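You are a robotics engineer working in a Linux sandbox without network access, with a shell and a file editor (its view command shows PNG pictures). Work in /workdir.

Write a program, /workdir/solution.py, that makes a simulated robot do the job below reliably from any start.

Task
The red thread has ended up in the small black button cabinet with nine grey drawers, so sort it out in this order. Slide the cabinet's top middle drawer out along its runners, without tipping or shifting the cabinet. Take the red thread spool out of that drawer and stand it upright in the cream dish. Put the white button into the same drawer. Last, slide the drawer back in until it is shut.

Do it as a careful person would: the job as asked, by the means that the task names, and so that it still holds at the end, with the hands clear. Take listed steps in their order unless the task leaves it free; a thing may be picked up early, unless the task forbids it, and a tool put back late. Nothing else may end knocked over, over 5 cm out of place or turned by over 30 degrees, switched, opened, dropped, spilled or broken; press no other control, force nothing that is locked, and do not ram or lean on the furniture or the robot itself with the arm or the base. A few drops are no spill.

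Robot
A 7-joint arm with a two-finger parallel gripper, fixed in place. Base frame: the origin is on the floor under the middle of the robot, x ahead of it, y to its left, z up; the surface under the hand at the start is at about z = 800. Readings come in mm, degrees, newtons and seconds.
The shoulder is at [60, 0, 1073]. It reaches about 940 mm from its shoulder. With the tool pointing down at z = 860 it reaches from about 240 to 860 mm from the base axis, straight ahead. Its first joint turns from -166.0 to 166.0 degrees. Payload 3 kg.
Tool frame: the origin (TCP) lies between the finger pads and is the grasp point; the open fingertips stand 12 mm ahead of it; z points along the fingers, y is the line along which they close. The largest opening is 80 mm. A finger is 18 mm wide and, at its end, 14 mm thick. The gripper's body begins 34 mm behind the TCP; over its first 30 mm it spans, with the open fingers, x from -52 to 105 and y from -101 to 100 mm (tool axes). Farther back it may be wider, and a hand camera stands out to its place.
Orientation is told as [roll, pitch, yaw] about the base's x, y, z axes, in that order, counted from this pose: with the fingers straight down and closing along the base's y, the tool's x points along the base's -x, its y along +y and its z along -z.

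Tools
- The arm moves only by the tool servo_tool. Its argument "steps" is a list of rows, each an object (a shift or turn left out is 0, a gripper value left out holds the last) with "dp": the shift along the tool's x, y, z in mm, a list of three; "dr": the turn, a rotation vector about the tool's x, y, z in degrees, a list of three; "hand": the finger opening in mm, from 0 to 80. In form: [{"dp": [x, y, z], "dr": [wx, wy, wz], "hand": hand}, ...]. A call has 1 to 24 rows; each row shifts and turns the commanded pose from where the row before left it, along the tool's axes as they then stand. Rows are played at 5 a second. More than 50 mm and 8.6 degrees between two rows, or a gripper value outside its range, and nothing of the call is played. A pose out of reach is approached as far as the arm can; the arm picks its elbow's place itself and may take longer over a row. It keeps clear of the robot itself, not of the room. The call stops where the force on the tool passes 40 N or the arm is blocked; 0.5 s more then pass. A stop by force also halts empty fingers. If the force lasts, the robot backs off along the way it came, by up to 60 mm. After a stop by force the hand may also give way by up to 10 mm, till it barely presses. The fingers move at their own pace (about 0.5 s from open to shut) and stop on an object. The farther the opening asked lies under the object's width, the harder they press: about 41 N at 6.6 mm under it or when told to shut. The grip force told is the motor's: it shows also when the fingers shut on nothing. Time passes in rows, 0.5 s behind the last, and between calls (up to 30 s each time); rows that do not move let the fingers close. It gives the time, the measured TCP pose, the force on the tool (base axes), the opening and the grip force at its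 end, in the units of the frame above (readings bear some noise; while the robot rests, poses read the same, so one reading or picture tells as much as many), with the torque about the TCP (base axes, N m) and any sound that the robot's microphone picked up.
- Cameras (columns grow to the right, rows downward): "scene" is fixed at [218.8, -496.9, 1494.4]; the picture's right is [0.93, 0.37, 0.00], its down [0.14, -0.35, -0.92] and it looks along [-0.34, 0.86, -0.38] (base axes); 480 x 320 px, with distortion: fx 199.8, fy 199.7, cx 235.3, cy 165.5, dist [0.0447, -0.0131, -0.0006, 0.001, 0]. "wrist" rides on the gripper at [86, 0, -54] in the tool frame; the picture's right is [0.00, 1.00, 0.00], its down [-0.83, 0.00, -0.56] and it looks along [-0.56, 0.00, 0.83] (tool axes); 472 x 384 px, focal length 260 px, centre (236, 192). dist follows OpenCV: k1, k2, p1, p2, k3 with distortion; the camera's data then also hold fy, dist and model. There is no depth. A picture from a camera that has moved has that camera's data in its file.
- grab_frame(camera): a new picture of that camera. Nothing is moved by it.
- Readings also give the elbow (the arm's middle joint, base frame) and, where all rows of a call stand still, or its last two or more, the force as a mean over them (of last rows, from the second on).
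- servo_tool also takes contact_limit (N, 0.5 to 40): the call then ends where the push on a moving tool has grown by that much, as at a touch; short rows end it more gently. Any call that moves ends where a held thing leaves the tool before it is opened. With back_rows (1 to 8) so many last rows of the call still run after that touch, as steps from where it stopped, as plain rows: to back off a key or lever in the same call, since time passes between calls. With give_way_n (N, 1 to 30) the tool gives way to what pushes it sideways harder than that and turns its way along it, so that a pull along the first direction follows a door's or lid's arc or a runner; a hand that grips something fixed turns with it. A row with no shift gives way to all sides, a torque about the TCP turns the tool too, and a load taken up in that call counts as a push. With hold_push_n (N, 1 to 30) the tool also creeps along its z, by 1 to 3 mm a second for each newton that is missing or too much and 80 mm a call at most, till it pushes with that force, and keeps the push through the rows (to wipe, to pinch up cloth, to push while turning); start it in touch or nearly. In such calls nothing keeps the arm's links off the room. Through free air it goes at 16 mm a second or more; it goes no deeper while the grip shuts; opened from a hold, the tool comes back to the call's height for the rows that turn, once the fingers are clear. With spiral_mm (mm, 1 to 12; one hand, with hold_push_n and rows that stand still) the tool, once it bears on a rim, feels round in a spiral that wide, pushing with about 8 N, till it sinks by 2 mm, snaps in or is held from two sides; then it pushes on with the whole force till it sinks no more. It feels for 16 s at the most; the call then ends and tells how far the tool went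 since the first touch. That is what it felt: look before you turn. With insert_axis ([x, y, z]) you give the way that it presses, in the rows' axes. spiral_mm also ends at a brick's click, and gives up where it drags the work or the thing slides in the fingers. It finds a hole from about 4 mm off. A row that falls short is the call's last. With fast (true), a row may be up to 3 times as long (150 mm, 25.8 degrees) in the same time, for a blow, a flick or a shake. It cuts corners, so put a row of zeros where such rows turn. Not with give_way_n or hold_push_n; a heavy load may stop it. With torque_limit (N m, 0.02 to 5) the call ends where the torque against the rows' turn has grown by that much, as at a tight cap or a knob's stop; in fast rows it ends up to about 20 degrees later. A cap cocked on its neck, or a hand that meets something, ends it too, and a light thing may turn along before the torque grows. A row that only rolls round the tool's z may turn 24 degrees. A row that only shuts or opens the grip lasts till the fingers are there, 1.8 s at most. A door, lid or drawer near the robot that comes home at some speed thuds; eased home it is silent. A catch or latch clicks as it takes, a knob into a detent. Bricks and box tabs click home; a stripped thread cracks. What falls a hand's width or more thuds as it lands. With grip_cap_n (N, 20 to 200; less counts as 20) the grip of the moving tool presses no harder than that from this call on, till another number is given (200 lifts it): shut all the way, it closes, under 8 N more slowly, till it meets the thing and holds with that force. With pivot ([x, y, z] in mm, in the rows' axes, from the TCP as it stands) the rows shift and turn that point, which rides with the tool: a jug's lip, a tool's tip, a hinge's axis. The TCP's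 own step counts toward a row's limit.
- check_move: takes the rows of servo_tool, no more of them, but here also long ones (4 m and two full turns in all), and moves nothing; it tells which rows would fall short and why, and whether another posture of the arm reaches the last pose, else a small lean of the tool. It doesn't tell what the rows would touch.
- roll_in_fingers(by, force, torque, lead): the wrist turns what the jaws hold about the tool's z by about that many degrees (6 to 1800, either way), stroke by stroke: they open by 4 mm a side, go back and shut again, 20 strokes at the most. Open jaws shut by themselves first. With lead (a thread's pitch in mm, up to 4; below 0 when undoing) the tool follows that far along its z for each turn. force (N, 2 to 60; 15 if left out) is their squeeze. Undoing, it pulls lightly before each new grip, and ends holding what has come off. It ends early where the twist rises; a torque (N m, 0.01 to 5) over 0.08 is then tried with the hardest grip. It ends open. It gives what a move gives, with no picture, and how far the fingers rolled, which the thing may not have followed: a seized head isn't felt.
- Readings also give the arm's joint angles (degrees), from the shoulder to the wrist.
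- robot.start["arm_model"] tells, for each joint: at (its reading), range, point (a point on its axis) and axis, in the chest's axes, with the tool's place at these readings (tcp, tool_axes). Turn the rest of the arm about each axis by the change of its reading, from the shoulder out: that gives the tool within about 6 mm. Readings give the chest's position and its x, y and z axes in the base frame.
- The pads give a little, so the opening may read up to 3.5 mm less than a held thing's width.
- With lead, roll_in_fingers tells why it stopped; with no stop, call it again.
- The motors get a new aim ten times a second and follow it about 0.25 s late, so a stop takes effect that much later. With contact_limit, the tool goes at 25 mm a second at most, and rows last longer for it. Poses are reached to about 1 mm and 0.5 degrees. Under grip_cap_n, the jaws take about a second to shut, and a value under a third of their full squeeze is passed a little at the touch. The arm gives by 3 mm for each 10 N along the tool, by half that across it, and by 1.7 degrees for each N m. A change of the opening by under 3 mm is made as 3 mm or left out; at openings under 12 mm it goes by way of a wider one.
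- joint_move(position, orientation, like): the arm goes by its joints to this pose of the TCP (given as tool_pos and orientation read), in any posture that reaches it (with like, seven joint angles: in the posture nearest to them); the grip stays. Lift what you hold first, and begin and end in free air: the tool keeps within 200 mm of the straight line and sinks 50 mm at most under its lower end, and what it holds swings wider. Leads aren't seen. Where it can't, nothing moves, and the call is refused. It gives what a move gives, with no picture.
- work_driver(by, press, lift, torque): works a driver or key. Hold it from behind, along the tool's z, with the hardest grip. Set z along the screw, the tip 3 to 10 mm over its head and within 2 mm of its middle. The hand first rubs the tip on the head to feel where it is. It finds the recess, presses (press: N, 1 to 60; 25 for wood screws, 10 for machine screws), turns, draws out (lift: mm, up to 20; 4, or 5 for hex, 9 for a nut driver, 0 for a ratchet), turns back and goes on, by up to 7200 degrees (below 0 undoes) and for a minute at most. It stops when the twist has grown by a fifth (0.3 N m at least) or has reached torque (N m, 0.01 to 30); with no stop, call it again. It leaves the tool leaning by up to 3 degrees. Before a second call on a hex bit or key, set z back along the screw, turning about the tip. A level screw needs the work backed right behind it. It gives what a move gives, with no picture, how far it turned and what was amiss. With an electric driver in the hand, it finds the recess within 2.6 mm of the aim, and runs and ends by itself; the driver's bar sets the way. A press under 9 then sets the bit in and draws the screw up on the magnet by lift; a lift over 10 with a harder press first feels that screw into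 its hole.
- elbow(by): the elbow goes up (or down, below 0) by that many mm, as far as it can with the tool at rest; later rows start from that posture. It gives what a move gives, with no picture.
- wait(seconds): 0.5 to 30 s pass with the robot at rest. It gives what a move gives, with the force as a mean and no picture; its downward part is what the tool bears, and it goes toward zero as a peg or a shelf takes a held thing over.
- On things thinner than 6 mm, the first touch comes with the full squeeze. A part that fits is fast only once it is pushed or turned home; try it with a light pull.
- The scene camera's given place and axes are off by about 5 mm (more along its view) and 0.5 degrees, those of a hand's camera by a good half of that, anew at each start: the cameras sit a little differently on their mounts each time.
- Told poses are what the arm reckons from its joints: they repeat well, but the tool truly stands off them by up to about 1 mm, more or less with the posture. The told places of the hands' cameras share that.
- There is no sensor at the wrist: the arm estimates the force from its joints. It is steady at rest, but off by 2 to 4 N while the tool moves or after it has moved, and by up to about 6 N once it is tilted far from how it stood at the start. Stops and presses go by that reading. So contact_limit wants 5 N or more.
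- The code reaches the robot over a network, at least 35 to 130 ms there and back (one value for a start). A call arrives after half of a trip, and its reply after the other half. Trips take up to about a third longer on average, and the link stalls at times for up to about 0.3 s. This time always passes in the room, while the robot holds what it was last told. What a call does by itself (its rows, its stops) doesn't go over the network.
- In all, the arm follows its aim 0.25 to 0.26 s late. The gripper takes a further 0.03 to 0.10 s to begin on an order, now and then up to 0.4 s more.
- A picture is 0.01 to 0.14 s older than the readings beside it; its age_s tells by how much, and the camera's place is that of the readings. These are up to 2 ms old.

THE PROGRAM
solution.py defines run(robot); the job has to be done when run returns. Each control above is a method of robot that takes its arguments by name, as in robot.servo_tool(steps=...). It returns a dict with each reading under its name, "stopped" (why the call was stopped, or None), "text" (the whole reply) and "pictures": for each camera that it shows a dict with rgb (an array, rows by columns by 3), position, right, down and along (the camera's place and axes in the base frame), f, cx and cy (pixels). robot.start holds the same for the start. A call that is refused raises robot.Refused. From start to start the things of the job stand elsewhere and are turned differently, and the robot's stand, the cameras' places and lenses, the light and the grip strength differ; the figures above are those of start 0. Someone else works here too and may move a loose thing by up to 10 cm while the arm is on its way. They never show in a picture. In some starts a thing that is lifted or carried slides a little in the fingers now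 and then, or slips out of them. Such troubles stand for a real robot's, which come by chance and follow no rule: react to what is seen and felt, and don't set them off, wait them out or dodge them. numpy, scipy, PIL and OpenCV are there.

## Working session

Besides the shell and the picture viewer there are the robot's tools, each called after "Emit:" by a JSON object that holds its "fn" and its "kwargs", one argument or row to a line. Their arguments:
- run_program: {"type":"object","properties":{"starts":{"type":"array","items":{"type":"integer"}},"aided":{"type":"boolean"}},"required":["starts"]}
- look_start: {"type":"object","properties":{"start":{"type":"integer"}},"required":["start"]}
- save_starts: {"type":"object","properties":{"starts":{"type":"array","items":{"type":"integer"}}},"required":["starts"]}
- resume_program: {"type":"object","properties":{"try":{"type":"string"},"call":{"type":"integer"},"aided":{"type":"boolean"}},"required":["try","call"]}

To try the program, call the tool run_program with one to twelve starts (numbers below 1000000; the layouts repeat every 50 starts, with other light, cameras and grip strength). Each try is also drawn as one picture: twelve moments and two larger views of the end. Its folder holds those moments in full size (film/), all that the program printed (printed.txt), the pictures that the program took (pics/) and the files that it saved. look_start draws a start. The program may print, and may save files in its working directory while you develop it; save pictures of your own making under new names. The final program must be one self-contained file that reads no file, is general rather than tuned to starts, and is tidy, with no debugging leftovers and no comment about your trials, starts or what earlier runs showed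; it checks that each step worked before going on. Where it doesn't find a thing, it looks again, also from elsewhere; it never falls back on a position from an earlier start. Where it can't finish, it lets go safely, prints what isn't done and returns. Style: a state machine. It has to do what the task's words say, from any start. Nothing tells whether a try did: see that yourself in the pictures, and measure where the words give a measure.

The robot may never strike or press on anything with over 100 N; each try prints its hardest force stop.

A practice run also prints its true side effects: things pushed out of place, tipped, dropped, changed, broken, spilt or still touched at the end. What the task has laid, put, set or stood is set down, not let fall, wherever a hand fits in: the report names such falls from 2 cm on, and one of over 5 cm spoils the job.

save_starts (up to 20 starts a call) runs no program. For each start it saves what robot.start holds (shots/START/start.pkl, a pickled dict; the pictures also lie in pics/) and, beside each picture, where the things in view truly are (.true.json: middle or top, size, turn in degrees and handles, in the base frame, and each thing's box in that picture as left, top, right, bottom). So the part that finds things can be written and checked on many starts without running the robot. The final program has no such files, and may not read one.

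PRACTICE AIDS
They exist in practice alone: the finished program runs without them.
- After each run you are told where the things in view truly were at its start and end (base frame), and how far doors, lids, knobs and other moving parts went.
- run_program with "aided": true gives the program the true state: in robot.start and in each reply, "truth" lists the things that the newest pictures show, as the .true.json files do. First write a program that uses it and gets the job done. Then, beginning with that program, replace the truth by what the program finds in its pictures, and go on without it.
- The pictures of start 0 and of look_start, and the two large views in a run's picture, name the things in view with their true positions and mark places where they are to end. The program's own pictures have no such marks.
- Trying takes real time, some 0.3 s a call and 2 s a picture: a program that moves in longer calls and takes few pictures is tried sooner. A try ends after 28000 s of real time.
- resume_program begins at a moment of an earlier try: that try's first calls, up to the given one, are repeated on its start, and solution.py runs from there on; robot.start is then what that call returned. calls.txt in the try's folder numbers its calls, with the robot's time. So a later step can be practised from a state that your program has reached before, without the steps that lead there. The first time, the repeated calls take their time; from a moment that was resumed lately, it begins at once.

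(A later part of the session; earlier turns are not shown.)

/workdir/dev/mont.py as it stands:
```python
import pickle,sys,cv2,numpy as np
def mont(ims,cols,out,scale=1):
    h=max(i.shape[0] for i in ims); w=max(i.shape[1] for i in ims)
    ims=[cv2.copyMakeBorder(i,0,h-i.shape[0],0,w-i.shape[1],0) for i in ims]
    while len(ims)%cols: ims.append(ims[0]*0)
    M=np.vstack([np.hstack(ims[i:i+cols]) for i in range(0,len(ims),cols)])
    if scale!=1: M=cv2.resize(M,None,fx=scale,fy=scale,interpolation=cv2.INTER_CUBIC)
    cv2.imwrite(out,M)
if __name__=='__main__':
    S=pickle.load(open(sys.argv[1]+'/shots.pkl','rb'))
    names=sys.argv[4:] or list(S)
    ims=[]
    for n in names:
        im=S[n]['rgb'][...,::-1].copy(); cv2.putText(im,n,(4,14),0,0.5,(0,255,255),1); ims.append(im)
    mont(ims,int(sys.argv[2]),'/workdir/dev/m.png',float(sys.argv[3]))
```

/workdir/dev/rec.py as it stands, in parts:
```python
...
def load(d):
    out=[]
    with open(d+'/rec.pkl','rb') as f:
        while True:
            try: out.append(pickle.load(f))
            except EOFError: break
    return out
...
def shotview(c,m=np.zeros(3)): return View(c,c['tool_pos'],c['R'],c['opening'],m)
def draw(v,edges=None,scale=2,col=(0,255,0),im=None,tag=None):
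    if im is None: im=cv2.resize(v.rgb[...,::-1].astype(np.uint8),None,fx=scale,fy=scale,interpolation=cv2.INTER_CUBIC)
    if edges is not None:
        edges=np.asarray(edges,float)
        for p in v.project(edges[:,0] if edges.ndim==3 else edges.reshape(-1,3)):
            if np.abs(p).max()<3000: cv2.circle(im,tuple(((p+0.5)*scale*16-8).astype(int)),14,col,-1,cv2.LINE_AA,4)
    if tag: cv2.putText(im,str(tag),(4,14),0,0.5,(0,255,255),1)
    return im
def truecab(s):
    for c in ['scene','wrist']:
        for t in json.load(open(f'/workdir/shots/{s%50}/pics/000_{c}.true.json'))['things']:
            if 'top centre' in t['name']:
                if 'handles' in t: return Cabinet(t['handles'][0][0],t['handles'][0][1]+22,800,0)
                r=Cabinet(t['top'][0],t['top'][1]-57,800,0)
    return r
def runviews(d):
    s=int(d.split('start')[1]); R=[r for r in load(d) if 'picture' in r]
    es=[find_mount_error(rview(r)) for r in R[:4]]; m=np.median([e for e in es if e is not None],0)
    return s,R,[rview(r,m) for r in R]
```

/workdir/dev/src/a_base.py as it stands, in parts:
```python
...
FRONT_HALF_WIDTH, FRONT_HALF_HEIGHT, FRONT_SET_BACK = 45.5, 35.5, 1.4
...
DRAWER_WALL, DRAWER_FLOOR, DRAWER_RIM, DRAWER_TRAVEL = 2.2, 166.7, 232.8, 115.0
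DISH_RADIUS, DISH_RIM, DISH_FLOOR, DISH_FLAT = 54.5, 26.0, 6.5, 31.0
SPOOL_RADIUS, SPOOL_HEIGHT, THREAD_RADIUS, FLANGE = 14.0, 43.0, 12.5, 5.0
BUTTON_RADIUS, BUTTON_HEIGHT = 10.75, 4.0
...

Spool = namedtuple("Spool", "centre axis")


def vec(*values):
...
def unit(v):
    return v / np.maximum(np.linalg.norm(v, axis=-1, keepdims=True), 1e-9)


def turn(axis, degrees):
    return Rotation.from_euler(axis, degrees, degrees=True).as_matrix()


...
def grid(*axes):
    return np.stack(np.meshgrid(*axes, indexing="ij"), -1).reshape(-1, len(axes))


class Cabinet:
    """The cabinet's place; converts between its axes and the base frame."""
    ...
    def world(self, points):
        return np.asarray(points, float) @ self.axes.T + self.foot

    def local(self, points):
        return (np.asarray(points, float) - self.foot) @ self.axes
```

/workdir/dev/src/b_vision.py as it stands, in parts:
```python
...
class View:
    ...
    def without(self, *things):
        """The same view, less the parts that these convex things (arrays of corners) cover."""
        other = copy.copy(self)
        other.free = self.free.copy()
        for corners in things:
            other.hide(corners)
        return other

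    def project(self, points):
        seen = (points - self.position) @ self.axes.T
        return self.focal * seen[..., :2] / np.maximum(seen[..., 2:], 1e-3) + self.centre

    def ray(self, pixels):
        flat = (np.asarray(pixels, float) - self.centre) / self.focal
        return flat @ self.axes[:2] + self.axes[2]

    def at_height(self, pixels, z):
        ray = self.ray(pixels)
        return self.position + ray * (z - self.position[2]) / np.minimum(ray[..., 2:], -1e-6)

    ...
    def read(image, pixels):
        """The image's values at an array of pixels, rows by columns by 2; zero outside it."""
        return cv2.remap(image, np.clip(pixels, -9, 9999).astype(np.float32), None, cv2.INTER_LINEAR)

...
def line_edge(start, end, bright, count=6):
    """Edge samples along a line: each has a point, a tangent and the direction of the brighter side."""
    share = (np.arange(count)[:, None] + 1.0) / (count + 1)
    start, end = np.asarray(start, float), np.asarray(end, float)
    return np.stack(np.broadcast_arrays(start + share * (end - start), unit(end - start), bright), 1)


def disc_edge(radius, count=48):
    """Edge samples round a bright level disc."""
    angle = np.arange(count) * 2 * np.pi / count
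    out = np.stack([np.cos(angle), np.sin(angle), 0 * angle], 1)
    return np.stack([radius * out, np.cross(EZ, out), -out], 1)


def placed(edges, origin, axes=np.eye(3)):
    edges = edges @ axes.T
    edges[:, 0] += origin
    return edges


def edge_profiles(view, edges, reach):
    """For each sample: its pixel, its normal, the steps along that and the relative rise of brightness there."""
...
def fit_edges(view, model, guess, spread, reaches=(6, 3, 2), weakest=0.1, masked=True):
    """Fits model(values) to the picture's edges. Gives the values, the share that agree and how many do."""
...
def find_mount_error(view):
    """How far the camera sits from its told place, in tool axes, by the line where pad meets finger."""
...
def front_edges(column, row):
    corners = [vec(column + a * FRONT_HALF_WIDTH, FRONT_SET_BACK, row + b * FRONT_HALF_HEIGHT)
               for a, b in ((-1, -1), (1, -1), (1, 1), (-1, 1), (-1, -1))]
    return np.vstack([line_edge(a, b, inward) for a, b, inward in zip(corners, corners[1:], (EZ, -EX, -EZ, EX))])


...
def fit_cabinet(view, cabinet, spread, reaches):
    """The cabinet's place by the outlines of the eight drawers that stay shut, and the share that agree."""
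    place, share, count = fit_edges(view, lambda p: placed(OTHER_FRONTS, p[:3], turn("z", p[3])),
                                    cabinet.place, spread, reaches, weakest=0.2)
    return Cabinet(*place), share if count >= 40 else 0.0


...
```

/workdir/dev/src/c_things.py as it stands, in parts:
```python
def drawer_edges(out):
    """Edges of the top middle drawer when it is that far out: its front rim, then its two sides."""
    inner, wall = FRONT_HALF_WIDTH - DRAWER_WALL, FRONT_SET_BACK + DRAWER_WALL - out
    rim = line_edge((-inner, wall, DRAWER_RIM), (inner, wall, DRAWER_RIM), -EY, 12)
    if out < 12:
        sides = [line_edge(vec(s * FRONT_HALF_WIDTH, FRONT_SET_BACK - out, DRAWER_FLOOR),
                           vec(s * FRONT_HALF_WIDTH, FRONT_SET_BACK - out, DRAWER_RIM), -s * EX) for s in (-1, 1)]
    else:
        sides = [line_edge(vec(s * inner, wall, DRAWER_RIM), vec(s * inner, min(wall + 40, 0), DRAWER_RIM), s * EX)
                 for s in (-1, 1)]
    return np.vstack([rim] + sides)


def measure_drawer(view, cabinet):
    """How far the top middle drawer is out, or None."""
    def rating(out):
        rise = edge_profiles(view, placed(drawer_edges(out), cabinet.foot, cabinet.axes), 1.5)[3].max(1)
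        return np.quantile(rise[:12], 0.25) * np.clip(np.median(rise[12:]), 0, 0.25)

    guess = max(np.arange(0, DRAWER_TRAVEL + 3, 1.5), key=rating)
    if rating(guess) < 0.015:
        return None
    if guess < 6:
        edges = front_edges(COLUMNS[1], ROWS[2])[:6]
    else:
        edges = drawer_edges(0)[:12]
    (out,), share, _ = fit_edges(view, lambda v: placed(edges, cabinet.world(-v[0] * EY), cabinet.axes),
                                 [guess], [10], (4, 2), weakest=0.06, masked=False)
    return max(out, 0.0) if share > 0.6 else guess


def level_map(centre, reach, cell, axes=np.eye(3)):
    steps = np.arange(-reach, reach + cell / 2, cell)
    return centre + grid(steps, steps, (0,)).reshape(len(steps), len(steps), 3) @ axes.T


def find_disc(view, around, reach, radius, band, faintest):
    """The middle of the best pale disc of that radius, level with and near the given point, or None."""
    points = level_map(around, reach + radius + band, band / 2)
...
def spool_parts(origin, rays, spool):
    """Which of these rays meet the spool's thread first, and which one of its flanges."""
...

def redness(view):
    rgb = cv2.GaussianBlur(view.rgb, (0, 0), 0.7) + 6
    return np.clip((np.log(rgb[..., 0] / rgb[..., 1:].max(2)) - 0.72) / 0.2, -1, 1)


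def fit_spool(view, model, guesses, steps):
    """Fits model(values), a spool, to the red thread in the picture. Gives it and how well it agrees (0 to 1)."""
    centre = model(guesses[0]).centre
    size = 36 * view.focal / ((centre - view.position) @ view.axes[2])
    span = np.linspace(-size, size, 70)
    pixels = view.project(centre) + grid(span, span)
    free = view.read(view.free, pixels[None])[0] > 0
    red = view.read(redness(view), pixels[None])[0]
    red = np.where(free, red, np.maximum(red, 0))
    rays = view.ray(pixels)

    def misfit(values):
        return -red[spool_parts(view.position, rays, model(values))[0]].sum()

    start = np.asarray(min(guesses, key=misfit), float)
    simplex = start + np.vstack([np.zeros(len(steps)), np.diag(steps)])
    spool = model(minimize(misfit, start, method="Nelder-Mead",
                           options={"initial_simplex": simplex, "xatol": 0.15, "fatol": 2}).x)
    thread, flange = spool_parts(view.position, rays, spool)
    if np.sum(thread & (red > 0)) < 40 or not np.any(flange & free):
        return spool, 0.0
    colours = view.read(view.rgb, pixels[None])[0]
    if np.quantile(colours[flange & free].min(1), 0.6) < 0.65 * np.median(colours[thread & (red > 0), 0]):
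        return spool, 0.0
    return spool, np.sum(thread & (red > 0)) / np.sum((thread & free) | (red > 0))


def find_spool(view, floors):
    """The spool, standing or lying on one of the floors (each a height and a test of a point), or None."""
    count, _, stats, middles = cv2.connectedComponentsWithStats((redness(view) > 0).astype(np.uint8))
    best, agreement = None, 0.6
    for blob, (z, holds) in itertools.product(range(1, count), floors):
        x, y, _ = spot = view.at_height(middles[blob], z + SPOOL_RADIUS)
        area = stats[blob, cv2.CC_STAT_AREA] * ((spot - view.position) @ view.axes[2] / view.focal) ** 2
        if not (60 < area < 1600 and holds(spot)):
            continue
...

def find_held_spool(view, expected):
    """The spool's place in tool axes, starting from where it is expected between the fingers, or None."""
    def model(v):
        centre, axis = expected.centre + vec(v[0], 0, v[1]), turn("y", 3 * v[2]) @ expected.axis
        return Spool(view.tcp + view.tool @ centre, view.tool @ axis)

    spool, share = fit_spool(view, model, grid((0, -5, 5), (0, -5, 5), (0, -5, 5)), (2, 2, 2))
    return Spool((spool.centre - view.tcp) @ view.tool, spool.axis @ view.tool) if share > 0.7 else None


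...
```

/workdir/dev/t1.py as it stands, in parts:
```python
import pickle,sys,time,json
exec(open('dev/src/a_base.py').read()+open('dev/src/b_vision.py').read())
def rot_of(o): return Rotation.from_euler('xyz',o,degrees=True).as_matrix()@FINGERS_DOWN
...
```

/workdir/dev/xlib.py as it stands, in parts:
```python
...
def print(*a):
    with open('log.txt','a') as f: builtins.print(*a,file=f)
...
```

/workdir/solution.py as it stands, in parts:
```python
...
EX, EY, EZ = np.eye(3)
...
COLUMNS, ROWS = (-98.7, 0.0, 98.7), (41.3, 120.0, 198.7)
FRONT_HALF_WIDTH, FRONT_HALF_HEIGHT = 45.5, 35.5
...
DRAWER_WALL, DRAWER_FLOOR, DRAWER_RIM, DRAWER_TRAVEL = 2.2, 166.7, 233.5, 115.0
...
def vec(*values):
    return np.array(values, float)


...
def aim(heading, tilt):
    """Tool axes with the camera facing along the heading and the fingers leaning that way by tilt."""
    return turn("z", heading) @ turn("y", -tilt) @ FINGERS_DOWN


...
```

View /workdir/dev/m.png

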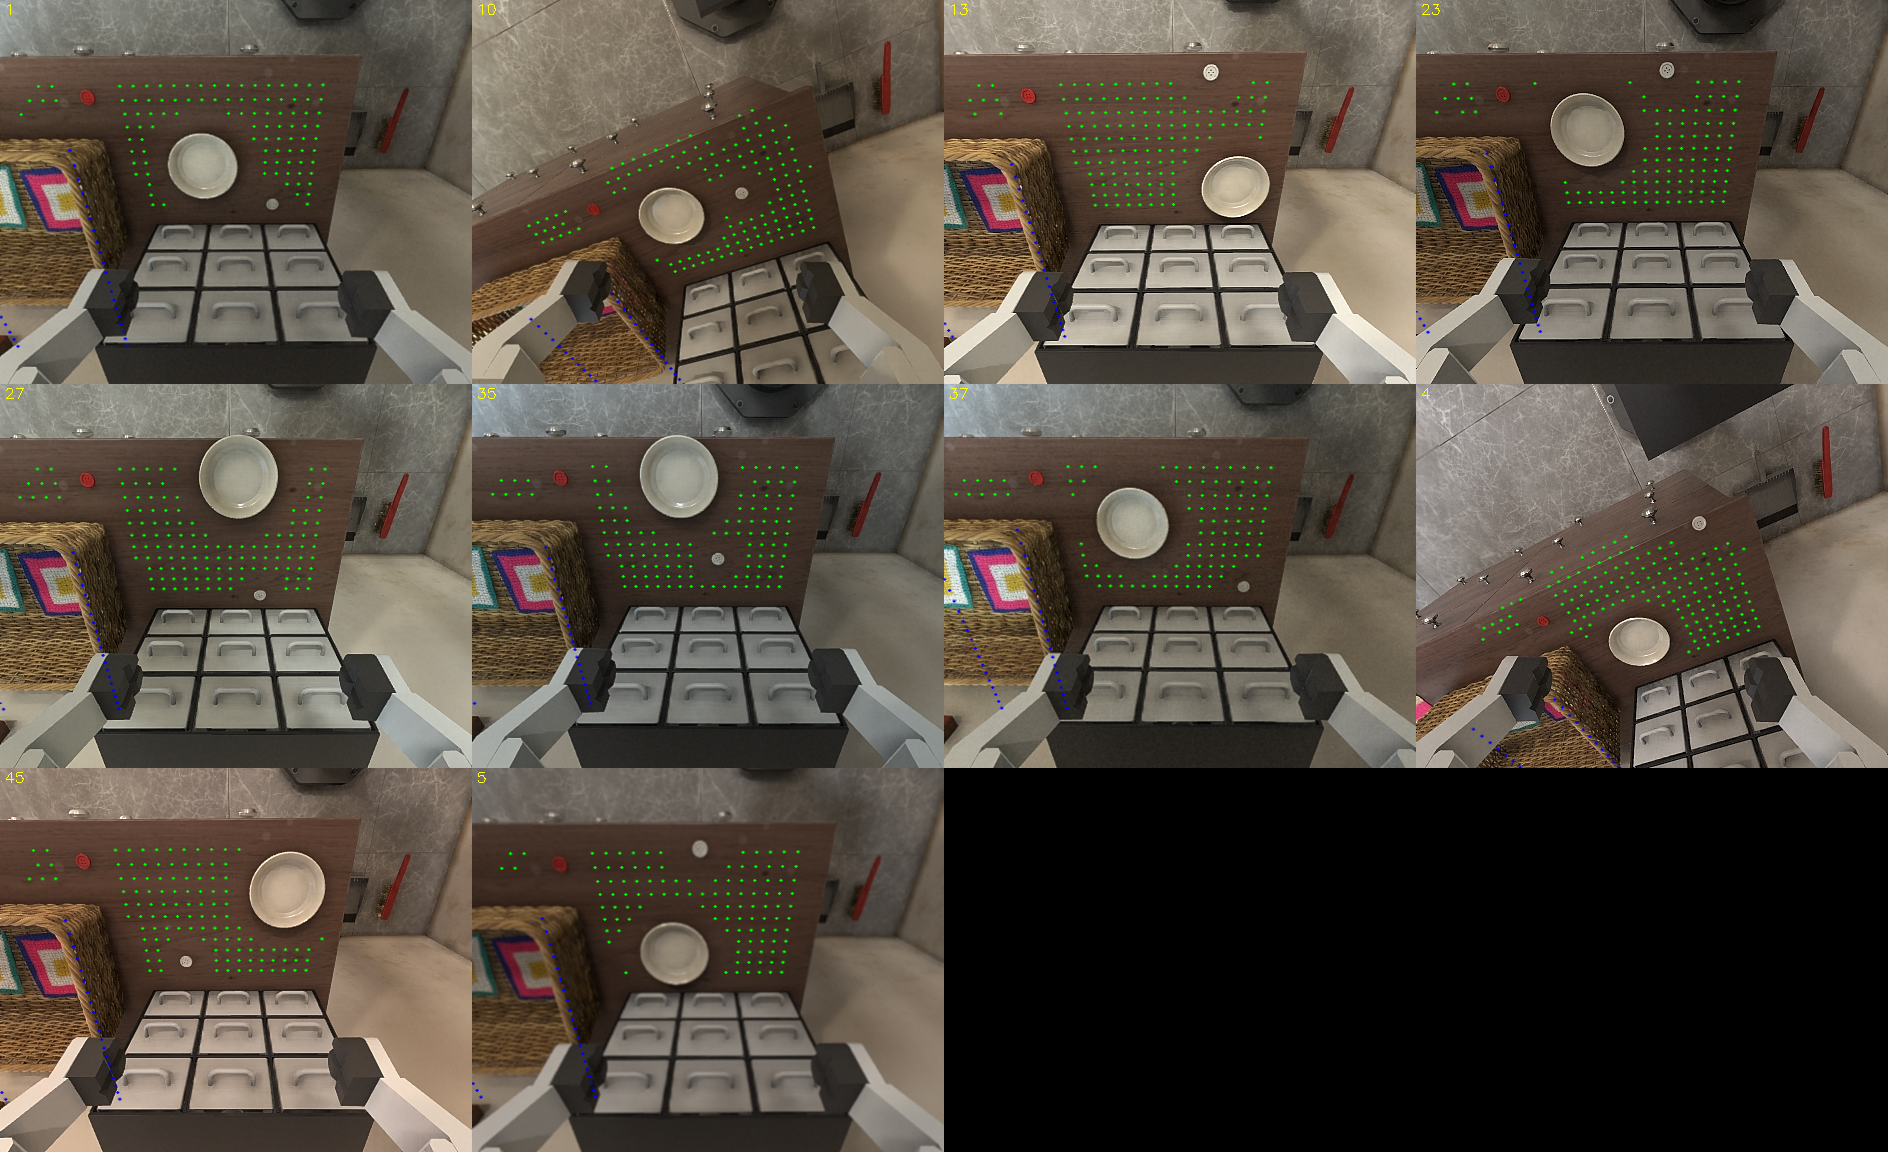

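```bash
cd /workdir; python3 - <<'E'
s=open('dev/src/c_things.py').read()
a=s.index("def drawer_edges");b=s.index("def level_map")
s=s[:a]+'''def measure_drawer(view, cabinet):
    """How far the top middle drawer is out, or None: by its front when nearly shut, else by its rim."""
    def fitted(edges, guess):
        (out,), share, _ = fit_edges(view, lambda v: placed(edges, cabinet.world(-v[0] * EY), cabinet.axes),
                                     [guess], [10], (4, 2), weakest=0.08)
        return out, share

    out, share = fitted(front_edges(COLUMNS[1], ROWS[2]), 0.0)
    if share > 0.8:
        return max(out, 0.0)
    inner, wall = FRONT_HALF_WIDTH - DRAWER_WALL, FRONT_SET_BACK + DRAWER_WALL
    rim = line_edge((-inner, wall, DRAWER_RIM), (inner, wall, DRAWER_RIM), -EY, 12)

    def rating(out):
        sides = [line_edge((s * inner, wall, DRAWER_RIM), (s * inner, min(out, 45), DRAWER_RIM), s * EX) for s in (-1, 1)]
        edges = placed(np.vstack([rim] + sides), cabinet.world(-out * EY), cabinet.axes)
        rise = edge_profiles(view, edges, 1.5)[3].max(1)
        return rise[:12].clip(0.01, 0.6).prod() ** (1 / 12) * (0.08 + np.median(rise[12:]).clip(0, 0.2))

    guess = max(np.arange(4.5, DRAWER_TRAVEL + 3, 1.5), key=rating)
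    out, share = fitted(rim, guess)
    return out if share > 0.7 and rating(guess) > 0.02 else None


'''+s[b:]
open('dev/src/c_things.py','w').write(s)
E
cat > dev/t10.py <<'E'
exec(open('/workdir/dev/rec.py').read())
S=pickle.load(open('runs/010_start25/shots.pkl','rb')); S5=pickle.load(open('runs/005_start25/shots.pkl','rb'))
m=find_mount_error(shotview(S['a']))
ims=[]
def ring(sp):
    u=unit(np.cross(sp.axis,vec(.3,.5,.1))); w=np.cross(sp.axis,u); a=np.linspace(0,6.28,30)[:,None]
    return np.vstack([sp.centre+h*sp.axis+14*(np.cos(a)*u+np.sin(a)*w) for h in (-21.5,21.5)])
for n,c in list(S.items())+list(S5.items()):
    if c['rgb'].shape[0]!=384: continue
    v=shotview(c,m); T=c['truth'] or []
    d=[t['now'] for t in T if 'top centre' in t['name'] and 'now' in t]; ts=[t['centre'] for t in T if 'spool' in t['name']]
    box=Cabinet(330,597,800,0).world(grid((-47,47),(-(d[0] if d else 110)-26,0),(160,235)))
    cab,sh=fit_cabinet(v.without(box),Cabinet(330,597,800,0),(5,5,3,2),(6,4,2))
    if sh<0.6: cab=Cabinet(330,598,800,0)
    dr=measure_drawer(v,cab)
    t0=time.time()
    sp=find_spool(v,[(800,lambda p:True),(966.7,lambda p:abs(p[0]-330)<45)])
    held=None
    if n in('g','g1','g2'): held=find_held_spool(v,Spool(vec(0,0,12),-EZ))
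    if n in('r2','d0','d1','d2'): held=find_held_spool(v,Spool(aim(0,40).T@vec(0,0,-18.5),aim(0,40).T@EZ))
    print(n,cab.place.round(1),round(sh,2),'d',d,dr if dr is None else round(dr,1),'sp',ts,sp and (sp.centre.round(1).tolist(),sp.axis.round(1).tolist()),held and ((v.tcp+v.tool@held.centre).round(1).tolist(),(v.tool@held.axis).round(2).tolist()),round(time.time()-t0,1))
    if n in ('o','g3','r0','d3','b3','g1','g2','d0'):
        if held: sp=Spool(v.tcp+v.tool@held.centre,v.tool@held.axis)
        ims.append(draw(v,ring(sp) if sp else None,1,tag=n))
mont(ims,4,'dev/m.png')
E
python3 dev/t10.py; python3 dev/t9.py | grep -o "dr [0-9.None]*" | sort | uniq -c
```

```text
a [3.301e+02 5.936e+02 8.006e+02 1.000e-01] 0.94 d [0.0] 0.2 sp [[330.0, 645.0, 988.0]] None None 0.2
p [330.  594.9 800.3   0. ] 0.97 d [41.5] None sp [] None None 0.0
s0 [330. 598. 800.   0.] 0.0 d [41.5] 45.4 sp [[330.0, 604.0, 988.0]] None None 0.1
s1 [330. 598. 800.   0.] 0.0 d [41.5] None sp [[330.0, 604.0, 988.0]] ([790.0, 104.6, 814.0], [-0.1, 1.0, 0.0]) None 0.1
s2 [330. 598. 800.   0.] 0.0 d [41.5] None sp [[330.0, 604.0, 988.0]] ([786.3, 101.3, 821.5], [0.0, 0.0, 1.0]) None 0.1
s3 [330. 598. 800.   0.] 0.0 d [110.9] 113.1 sp [[330.0, 554.0, 988.0]] ([793.1, 75.9, 821.5], [0.0, 0.0, 1.0]) None 0.1
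o [ 3.304e+02  5.969e+02  8.004e+02 -2.000e-01] 0.86 d [110.9] 112.0 sp [[330.0, 554.0, 988.0]] None None 0.2
pre0 [330. 598. 800.   0.] 0.0 d [110.9] 112.5 sp [[330.0, 554.0, 988.0]] ([329.9, 557.1, 988.2], [0.0, 0.0, 1.0]) None 0.1
t0 [330. 598. 800.   0.] 0.0 d [110.9] 112.5 sp [[330.0, 554.0, 988.0]] ([330.6, 557.8, 988.2], [0.0, 0.0, 1.0]) None 0.1
pre15 [330. 598. 800.   0.] 0.0 d [110.9] 112.4 sp [[330.0, 554.0, 988.0]] None None 0.1
t15 [330. 598. 800.   0.] 0.0 d [110.9] 112.8 sp [[330.0, 554.0, 988.0]] None None 0.1
pre25 [330. 598. 800.   0.] 0.0 d [110.9] 111.5 sp [] None None 0.0
t25 [330. 598. 800.   0.] 0.0 d [110.9] None sp [] None None 0.0
g [330. 598. 800.   0.] 0.0 d [110.7] None sp [[330.0, 555.0, 995.0]] ([331.5, 567.2, 988.2], [0.0, 0.0, 1.0]) ([330.2, 560.1, 993.3], [0.0, -0.05, 1.0]) 0.1
g1 [ 3.303e+02  5.970e+02  8.005e+02 -2.000e-01] 0.87 d [110.7] 111.8 sp [[330.0, 554.0, 1077.0]] None ([330.0, 556.4, 1077.7], [0.0, -0.06, 1.0]) 0.1
g2 [330. 598. 800.   0.] 0.0 d [110.7] None sp [[400.0, 366.0, 822.0]] ([399.9, 369.0, 821.5], [0.0, 0.0, 1.0]) ([400.2, 368.1, 822.4], [0.0, -0.07, 1.0]) 0.1
g3 [330. 598. 800.   0.] 0.0 d [110.7] None sp [[400.0, 366.0, 821.0]] ([400.0, 366.4, 821.5], [0.0, 0.0, 1.0]) None 0.1
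r0 [ 3.305e+02  5.974e+02  8.003e+02 -2.000e-01] 0.9 d [110.7] 0.0 sp [[400.0, 366.0, 821.0]] ([400.4, 370.3, 821.5], [0.0, 0.0, 1.0]) None 0.1
r1 [330. 598. 800.   0.] 0.51 d [110.7] None sp [[400.0, 366.0, 821.0]] None None 0.0
r2 [330. 598. 800.   0.] 0.56 d [110.7] None sp [[400.0, 366.0, 822.0]] None ([399.9, 369.7, 824.2], [0.0, -0.28, 0.96]) 0.0
d0 [3.306e+02 5.977e+02 8.007e+02 2.000e-01] 0.68 d [110.7] 0.0 sp [[293.0, 409.0, 866.0]] None ([293.3, 417.3, 866.1], [0.0, -0.01, 1.0]) 0.0
d1 [ 3.300e+02  5.977e+02  8.008e+02 -4.000e-01] 0.61 d [110.7] None sp [[294.0, 444.0, 844.0]] None ([294.2, 448.1, 846.1], [0.0, -0.27, 0.96]) 0.0
d2 [330. 598. 800.   0.] 0.0 d [110.7] None sp [[294.0, 444.0, 829.0]] None ([294.1, 454.5, 827.3], [0.0, 0.65, 0.76]) 0.0
d3 [ 3.303e+02  5.976e+02  8.006e+02 -1.000e-01] 0.92 d [110.7] None sp [[294.0, 444.0, 828.0]] ([295.1, 467.1, 821.5], [0.0, 0.0, 1.0]) None 0.1
b0 [330. 598. 800.   0.] 0.0 d [110.7] None sp [[294.0, 444.0, 828.0]] None None 0.1
b1 [330. 598. 800.   0.] 0.0 d [110.7] None sp [] None None 0.0
b2 [330. 598. 800.   0.] 0.0 d [110.7] None sp [] None None 0.0
b3 [ 3.306e+02  5.973e+02  8.002e+02 -1.000e-01] 0.86 d [110.7] None sp [[294.0, 444.0, 828.0]] None None 0.1
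b4 [330. 598. 800.   0.] 0.0 d [110.7] None sp [[294.0, 444.0, 828.0]] None None 0.0
b5 [330. 598. 800.   0.] 0.0 d [110.7] None sp [[294.0, 444.0, 828.0]] None None 0.0
b6 [330. 598. 800.   0.] 0.0 d [115.0] 14.1 sp [[294.0, 444.0, 828.0]] None None 0.1
h0 [3.305e+02 5.943e+02 8.005e+02 1.000e-01] 0.97 d [0.0] 0.0 sp [] None None 0.0
h1 [3.309e+02 5.941e+02 8.007e+02 2.000e-01] 0.95 d [0.0] 0.0 sp [] None None 0.0
h2 [3.304e+02 5.904e+02 8.004e+02 2.000e-01] 1.0 d [105.2] None sp [] None None 0.0
o0 [3.302e+02 5.899e+02 8.003e+02 1.000e-01] 1.0 d [105.2] None sp [] None None 0.0
o1 [3.301e+02 5.901e+02 8.000e+02 1.000e-01] 0.79 d [105.2] 106.3 sp [[330.0, 536.0, 988.0]] None None 0.1
o2 [3.298e+02 5.906e+02 8.005e+02 1.000e-01] 0.66 d [105.2] 106.3 sp [[330.0, 536.0, 988.0]] None None 0.1
o3 [3.301e+02 5.907e+02 8.003e+02 1.000e-01] 0.89 d [105.2] 106.3 sp [[330.0, 536.0, 988.0]] None None 0.4
o4 [3.306e+02 5.904e+02 8.009e+02 1.000e-01] 0.7 d [105.2] 105.5 sp [[330.0, 536.0, 988.0]] ([786.1, -111.2, 821.5], [0.0, 0.0, 1.0]) None 0.5
o5 [329.5 590.6 800.8   0. ] 0.82 d [105.2] None sp [[330.0, 536.0, 988.0]] None None 0.3
     34 dr 0.0
      1 dr 0.2
      1 dr 0.3
      1 dr 0.4
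      1 dr 0.5
      1 dr 2.6
      2 dr 3.0
      1 dr 5.3
     28 dr None
```

```bash
cd /workdir; cat > dev/t11.py <<'E'
exec(open('/workdir/dev/rec.py').read())
rows=[]
for d in sorted(glob.glob('runs/011_*')):
    if len(load(d))<5: continue
    s,R,V=runviews(d); tc=truecab(s)
    if s in (4,10): continue
    T=[t for r in R for t in r['truth'] or []]
    td=np.array([t['top'] for t in T if 'dish' in t['name'] and 'top' in t][0],float)
    for i in (3,8,9,6):
        v=V[i]; cab=fit_cabinet(v,tc,(10,10,5,3),(6,4,2))[0]
        c=cab.world(tc.local(td)*[1,1,0])
        for z in (22,24,26):
            (x,y,r),sh,n=fit_edges(v,lambda p:placed(disc_edge(1)*[[p[2]],[1],[1]],(p[0],p[1],c[2]+z)),(c[0],c[1],54.5),(5,5,3),(4,3,2))
            rows.append((i,z,x-c[0],y-c[1],r,sh))
A=np.array(rows)
for i in (3,8,9,6):
    for z in (22,24,26):
        k=(A[:,0]==i)&(A[:,1]==z); print(i,z,A[k,2:].mean(0).round(2),A[k,2:].std(0).round(2))
E
python3 dev/t11.py; python3 dev/t10.py >/dev/null
```

```text
3 22 [ 0.16  0.41 55.5   1.  ] [0.51 0.32 0.23 0.  ]
3 24 [ 0.06 -0.15 55.22  1.  ] [0.3  0.21 0.23 0.  ]
3 26 [-3.000e-02 -7.100e-01  5.494e+01  1.000e+00] [0.37 0.37 0.23 0.  ]
8 22 [ 0.25  1.42 55.47  1.  ] [1.22 0.89 0.27 0.  ]
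8 24 [ 6.000e-02 -1.000e-02  5.485e+01  1.000e+00] [0.93 0.58 0.26 0.  ]
8 26 [-0.13 -1.44 54.24  1.  ] [1.14 0.78 0.25 0.  ]
9 22 [ 0.67  0.09 55.58  1.  ] [0.55 0.4  0.22 0.01]
9 24 [-0.13 -0.39 55.24  1.  ] [0.3  0.23 0.22 0.01]
9 26 [-0.93 -0.86 54.9   1.  ] [0.43 0.39 0.21 0.01]
6 22 [-0.25  1.95 55.97  1.  ] [1.66 1.59 0.77 0.  ]
6 24 [-0.65 -0.53 55.05  1.  ] [0.44 0.83 0.38 0.  ]
6 26 [-0.95 -2.56 53.77  0.99] [0.97 0.8  0.61 0.03]
```

View /workdir/dev/m.png

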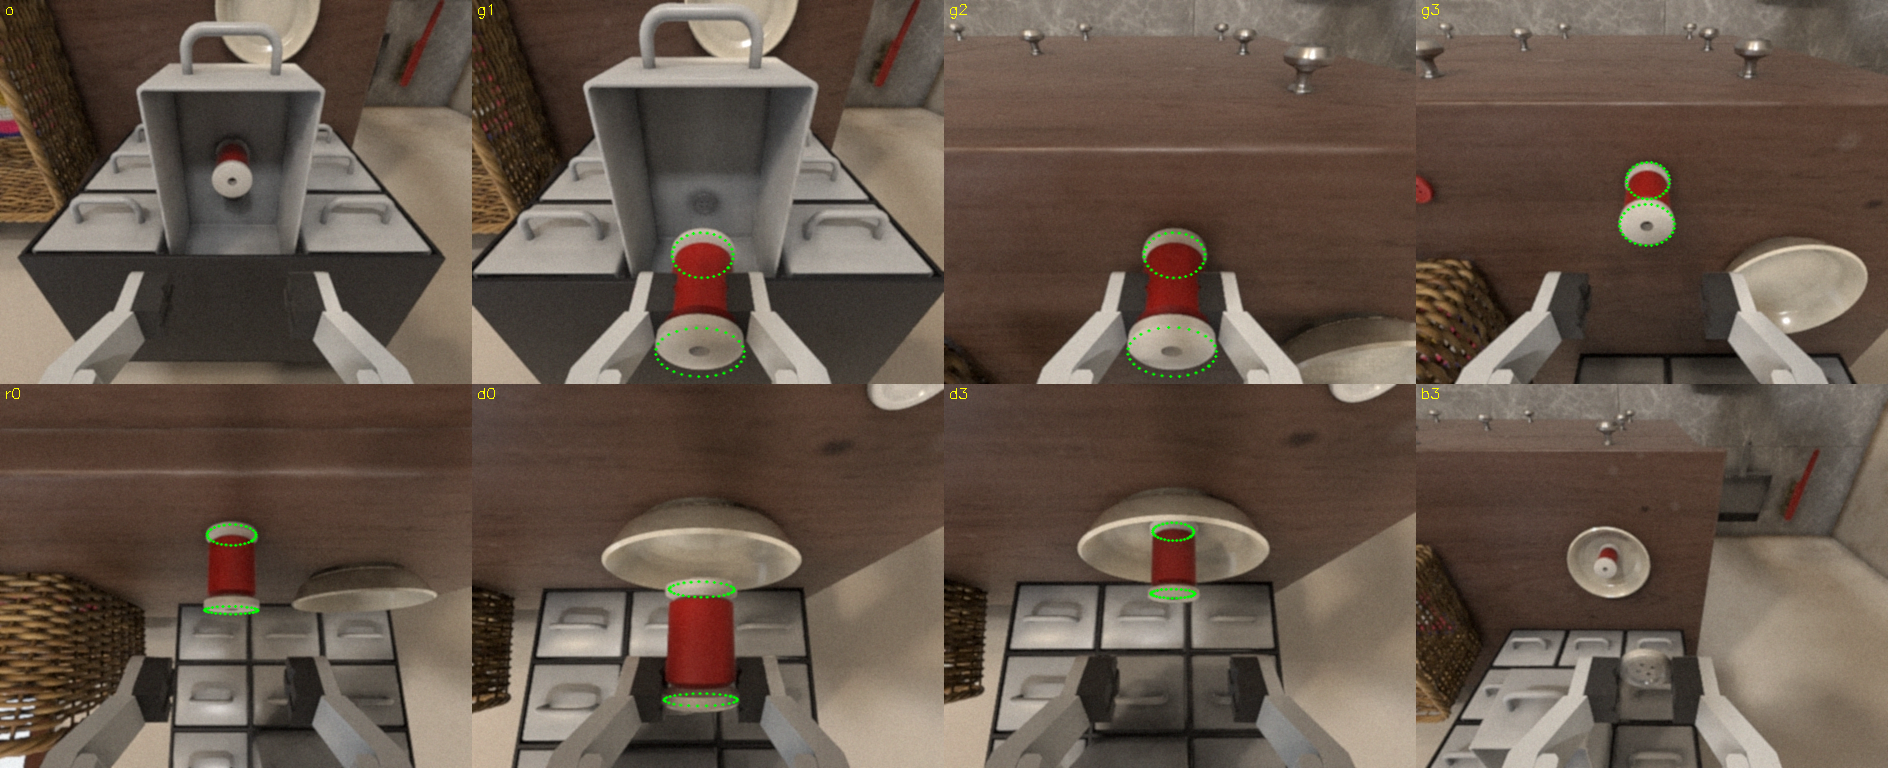

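```bash
cd /workdir; cat > dev/t12.py <<'E'
exec(open('/workdir/dev/rec.py').read())
S=pickle.load(open('runs/010_start25/shots.pkl','rb')); S5=pickle.load(open('runs/005_start25/shots.pkl','rb'))
m=find_mount_error(shotview(S['a']))
ims=[[],[],[]]
for n,c in [(k,S[k]) for k in ('o','b3','g3','r0','pre0')]+[(k,S5[k]) for k in ('o1','o2')]:
    v=shotview(c,m); ts=np.array([t['centre'] for t in c['truth'] if 'spool' in t['name']][0],float)
    if abs(ts[2]-821.5)<1: ts[2]=821.5
    size=34*v.focal/((ts-v.position)@v.axes[2]); sp=np.linspace(-size,size,260)
    px=(v.project(ts)+grid(sp,sp)).reshape(260,260,2).transpose(1,0,2)
    im=v.read(v.rgb,px)[...,::-1]; im=(255*(im/255)**0.7).astype(np.uint8)
    th,fl=spool_parts(v.position,v.ray(px.reshape(-1,2)),Spool(ts,EZ))
    lab=(th*1+fl*2).reshape(260,260).astype(np.uint8); e=cv2.morphologyEx(lab,cv2.MORPH_GRADIENT,np.ones((2,2)))>0
    im2=im.copy(); im2[e]=(0,255,0)
    r=np.repeat(((v.read(redness(v),px)+1)*127).astype(np.uint8)[...,None],3,2); r[e]=(0,255,0)
    ims[0].append(im);ims[1].append(im2);ims[2].append(r)
mont(sum(ims,[]),7,'dev/m.png')
E
python3 dev/t12.py
```

```text
(no output)
```

View /workdir/dev/m.png

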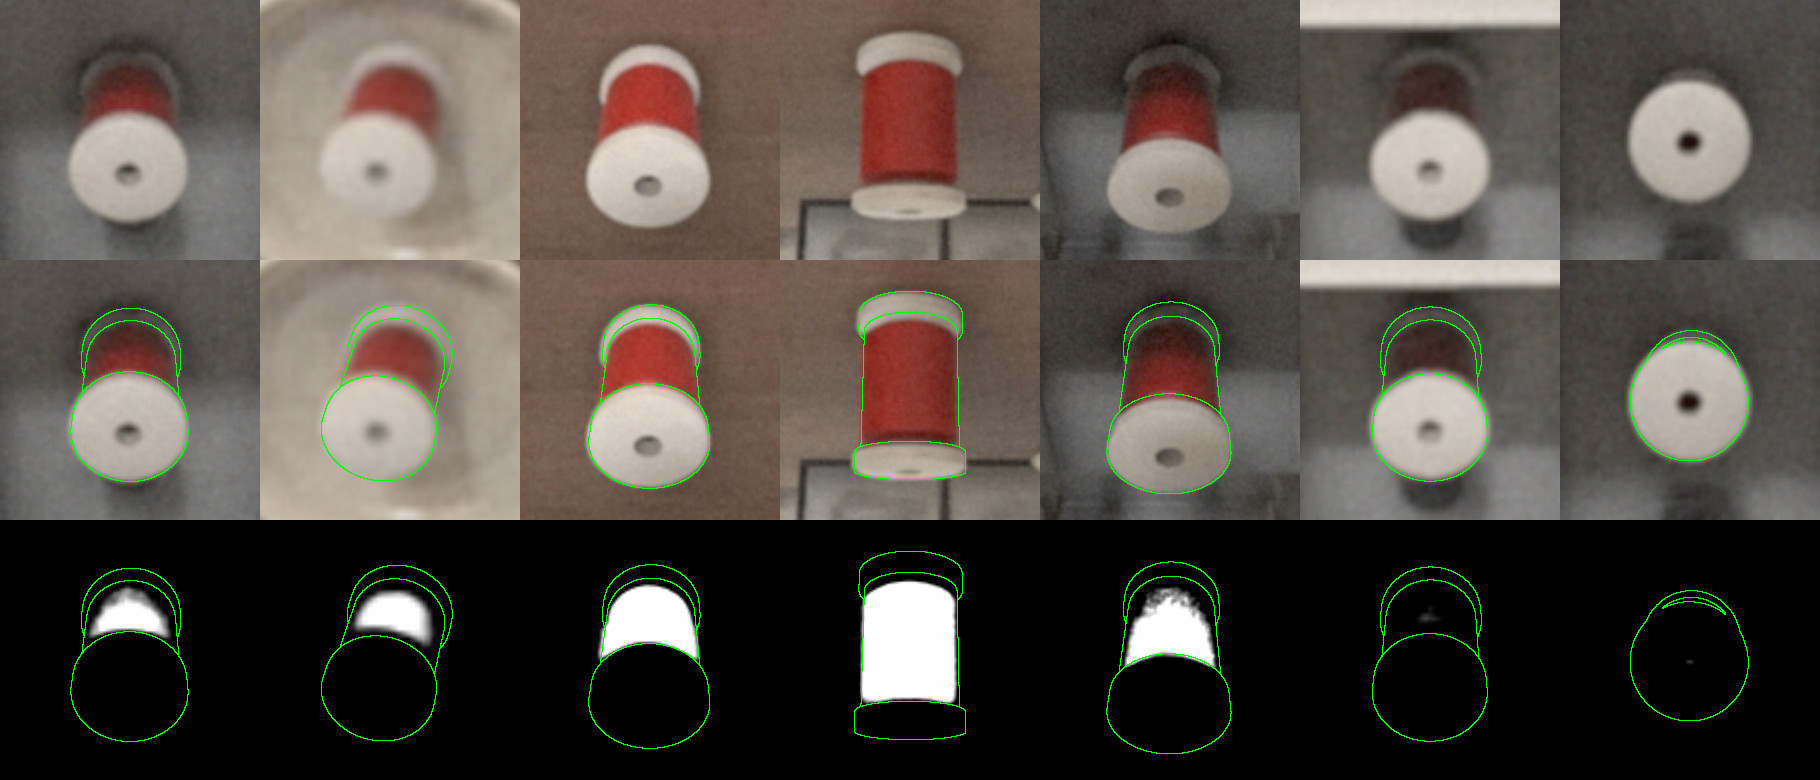

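```bash
cd /workdir; python3 - <<'E'
s=open('dev/src/a_base.py').read()
s=s.replace("DISH_RADIUS, DISH_RIM, DISH_FLOOR, DISH_FLAT = 54.5, 26.0, 6.5, 31.0","DISH_RADIUS, DISH_HEIGHT, DISH_FLOOR, DISH_FLAT = 55.0, 26.0, 6.5, 31.0")
s=s.replace("14.0, 43.0, 12.5, 5.0","14.0, 43.0, 12.3, 5.7")
s=s.replace('''Spool = namedtuple("Spool", "centre axis")
''','''Spool = namedtuple("Spool", "centre axis")
Floor = namedtuple("Floor", "middle reach")
''')
open('dev/src/a_base.py','w').write(s)
s=open('dev/src/c_things.py').read()
s=s.replace('''        (out,), share, _ = fit_edges(view, lambda v: placed(edges, cabinet.world(-v[0] * EY), cabinet.axes),
                                     [guess], [10], (4, 2), weakest=0.08)
        return out, share
''','''        (out,), _, count = fit_edges(view, lambda v: placed(edges, cabinet.world(-v[0] * EY), cabinet.axes),
                                     [guess], [10], (4, 2), weakest=0.08)
        return out, count / len(edges)
''').replace("    if share > 0.8:\n        return max(out, 0.0)","    if share > 0.72:\n        return max(out, 0.0)").replace("FRONT_HALF_WIDTH - DRAWER_WALL, FRONT_SET_BACK + DRAWER_WALL\n","FRONT_HALF_WIDTH - DRAWER_WALL, DRAWER_WALL\n")
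a=s.index("def redness");b=s.index("def find_held_spool")
s=s[:a]+'''def redness(view):
    """How much redder than its surroundings each pixel is, from -1 (not) to 1 (clearly)."""
    rgb = cv2.GaussianBlur(view.rgb, (0, 0), 0.7) + 6
    ratio = np.log(rgb[..., 0] / rgb[..., 1:].max(2))
    around = cv2.medianBlur((np.clip(ratio, 0, 0.45) * 255).astype(np.uint8), 71) / np.float32(255)
    return np.clip((ratio - around - 0.38) / 0.15, -1, 1)


class SpoolPatch:
    """The part of a picture round a point, to hold spool poses against."""

    def __init__(self, view, red, point):
        size = 36 * view.focal / ((point - view.position) @ view.axes[2])
        span = np.linspace(-size, size, 70)
        pixels = (view.project(point) + grid(span, span))[None]
        self.origin, self.rays = view.position, view.ray(pixels[0])
        self.free, self.colours = view.read(view.free, pixels)[0] > 0, view.read(view.rgb, pixels)[0]
        self.red = np.maximum(view.read(red, pixels)[0], np.where(self.free, -1, 0))

    def fit(self, model, guesses):
        def misfit(values):
            return -self.red[spool_parts(self.origin, self.rays, model(values))[0]].sum()

        start = np.asarray(min(guesses, key=misfit), float)
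        simplex = start + np.vstack([0 * start, 2 * np.eye(len(start))])
        return model(minimize(misfit, start, method="Nelder-Mead",
                              options={"initial_simplex": simplex, "xatol": 0.15, "fatol": 2}).x)

    def agreement(self, spool):
        """The overlap of the red with the spool's thread, from 0 to 1; 0 where its flanges aren't pale."""
        thread, flange = spool_parts(self.origin, self.rays, spool)
        both, flange = thread & (self.red > 0), flange & self.free
        if both.sum() < 20 or not flange.any():
            return 0.0
        if np.quantile(self.colours[flange].min(1), 0.6) < 0.65 * np.median(self.colours[both, 0]):
            return 0.0
        return both.sum() / np.sum((thread & self.free) | (self.red > 0))


def find_spool(view, floors):
    """The spool, standing or lying on one of these floors, or None. A standing one is placed by its flange."""
    red, rated = redness(view), [(0.55, None)]
    count, _, stats, middles = cv2.connectedComponentsWithStats((red > 0).astype(np.uint8))
    for blob, (middle, reach) in itertools.product(range(1, count), floors):
        x, y, z = spot = view.at_height(middles[blob], middle[2] + SPOOL_RADIUS)
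        area = stats[blob, cv2.CC_STAT_AREA] * ((spot - view.position) @ view.axes[2] / view.focal) ** 2
        if not 30 < area < 1600 or np.linalg.norm((spot - middle)[:2]) > reach:
            continue
        patch, offsets = SpoolPatch(view, red, spot), (0, -4, 4, -8, 8)
        lying = patch.fit(lambda v: Spool(vec(v[0], v[1], z), turn("z", 5 * v[2])[:, 0]), grid((x,), (y,), range(0, 36, 3)))
        standing = patch.fit(lambda v: Spool(vec(*v, middle[2] + SPOOL_HEIGHT / 2), EZ), vec(x, y) + grid(offsets, offsets))
        rated += [(patch.agreement(spool), spool) for spool in (lying, standing)]
        rise = (SPOOL_HEIGHT / 2 - 2.5) * EZ
        flange = find_disc(view, standing.centre + rise, 12, SPOOL_RADIUS, 3, 0.15)
        if flange is not None:
            rated.append((patch.agreement(Spool(flange - rise, EZ)) + 0.45, Spool(flange - rise, EZ)))
    return max(rated, key=lambda pair: pair[0])[1]


'''+s[b:]
s=s.replace('''    spool, share = fit_spool(view, model, grid((0, -5, 5), (0, -5, 5), (0, -5, 5)), (2, 2, 2))
    return Spool((spool.centre - view.tcp) @ view.tool, spool.axis @ view.tool) if share > 0.7 else None
''','''    patch = SpoolPatch(view, redness(view), model((0, 0, 0)).centre)
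    spool = patch.fit(model, grid(*[(0, -5, 5)] * 3))
    return Spool((spool.centre - view.tcp) @ view.tool, spool.axis @ view.tool) if patch.agreement(spool) > 0.7 else None
''')
open('dev/src/c_things.py','w').write(s)
s=open('dev/t10.py').read()
s=s.replace("[(800,lambda p:True),(966.7,lambda p:abs(p[0]-330)<45)]","[Floor(vec(330,450,800),300),Floor(vec(330,550,966.7),60),Floor(vec(294,454,806.5),40)]").replace("print(n,cab.place.round(1),round(sh,2),","print(n,")
open('dev/t10.py','w').write(s)
E
python3 dev/t10.py | grep -v "sp \[\] None None"
```

```text
a d [0.0] 0.2 sp [[330.0, 645.0, 988.0]] None None 0.0
s0 d [41.5] 44.0 sp [[330.0, 604.0, 988.0]] None None 0.2
s1 d [41.5] None sp [[330.0, 604.0, 988.0]] None None 0.1
s2 d [41.5] None sp [[330.0, 604.0, 988.0]] None None 0.1
s3 d [110.9] None sp [[330.0, 554.0, 988.0]] ([333.0, 555.1, 988.2], [0.0, 0.0, 1.0]) None 0.1
o d [110.9] 110.6 sp [[330.0, 554.0, 988.0]] ([330.2, 554.4, 988.2], [0.0, 0.0, 1.0]) None 0.2
pre0 d [110.9] 111.1 sp [[330.0, 554.0, 988.0]] ([330.2, 556.3, 988.2], [0.0, 0.0, 1.0]) None 0.1
t0 d [110.9] 111.1 sp [[330.0, 554.0, 988.0]] ([330.6, 556.5, 988.2], [0.0, 0.0, 1.0]) None 0.1
pre15 d [110.9] 111.0 sp [[330.0, 554.0, 988.0]] ([330.2, 558.8, 988.2], [0.0, 0.0, 1.0]) None 0.1
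t15 d [110.9] 111.4 sp [[330.0, 554.0, 988.0]] None None 0.0
g d [110.7] None sp [[330.0, 555.0, 995.0]] ([331.5, 567.7, 988.2], [0.0, 0.0, 1.0]) ([330.2, 556.5, 996.5], [0.0, -0.05, 1.0]) 0.1
g1 d [110.7] 110.4 sp [[330.0, 554.0, 1077.0]] None ([330.0, 553.1, 1079.8], [0.0, -0.03, 1.0]) 0.1
g2 d [110.7] None sp [[400.0, 366.0, 822.0]] ([400.3, 371.5, 821.5], [0.0, 0.0, 1.0]) ([400.2, 365.0, 825.0], [0.0, -0.06, 1.0]) 0.1
g3 d [110.7] None sp [[400.0, 366.0, 821.0]] ([400.2, 366.7, 821.5], [0.0, 0.0, 1.0]) None 0.1
r0 d [110.7] None sp [[400.0, 366.0, 821.0]] ([400.1, 380.0, 821.5], [0.0, 0.0, 1.0]) None 0.1
r1 d [110.7] None sp [[400.0, 366.0, 821.0]] None None 0.0
r2 d [110.7] None sp [[400.0, 366.0, 822.0]] None ([399.9, 364.1, 824.8], [0.0, -0.32, 0.95]) 0.0
d0 d [110.7] None sp [[293.0, 409.0, 866.0]] None ([293.3, 413.5, 866.0], [0.0, 0.01, 1.0]) 0.0
d1 d [110.7] None sp [[294.0, 444.0, 844.0]] None ([294.2, 448.5, 843.5], [0.0, 0.0, 1.0]) 0.0
d2 d [110.7] None sp [[294.0, 444.0, 829.0]] None ([294.1, 427.6, 841.0], [-0.0, -0.78, 0.63]) 0.1
d3 d [110.7] None sp [[294.0, 444.0, 828.0]] ([294.1, 440.1, 828.0], [0.0, 0.0, 1.0]) None 0.1
b0 d [110.7] None sp [[294.0, 444.0, 828.0]] None None 0.1
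b3 d [110.7] None sp [[294.0, 444.0, 828.0]] ([295.5, 447.4, 821.5], [0.0, 0.0, 1.0]) None 0.2
b4 d [110.7] None sp [[294.0, 444.0, 828.0]] None None 0.1
b5 d [110.7] None sp [[294.0, 444.0, 828.0]] None None 0.1
b6 d [115.0] 12.7 sp [[294.0, 444.0, 828.0]] None None 0.1
o1 d [105.2] 104.9 sp [[330.0, 536.0, 988.0]] ([329.9, 535.7, 988.2], [0.0, 0.0, 1.0]) None 0.2
o2 d [105.2] 104.9 sp [[330.0, 536.0, 988.0]] None None 0.1
o3 d [105.2] 104.9 sp [[330.0, 536.0, 988.0]] ([330.5, 536.1, 988.2], [0.0, 0.0, 1.0]) None 0.2
o4 d [105.2] 104.1 sp [[330.0, 536.0, 988.0]] None None 0.1
o5 d [105.2] None sp [[330.0, 536.0, 988.0]] None None 0.1
```

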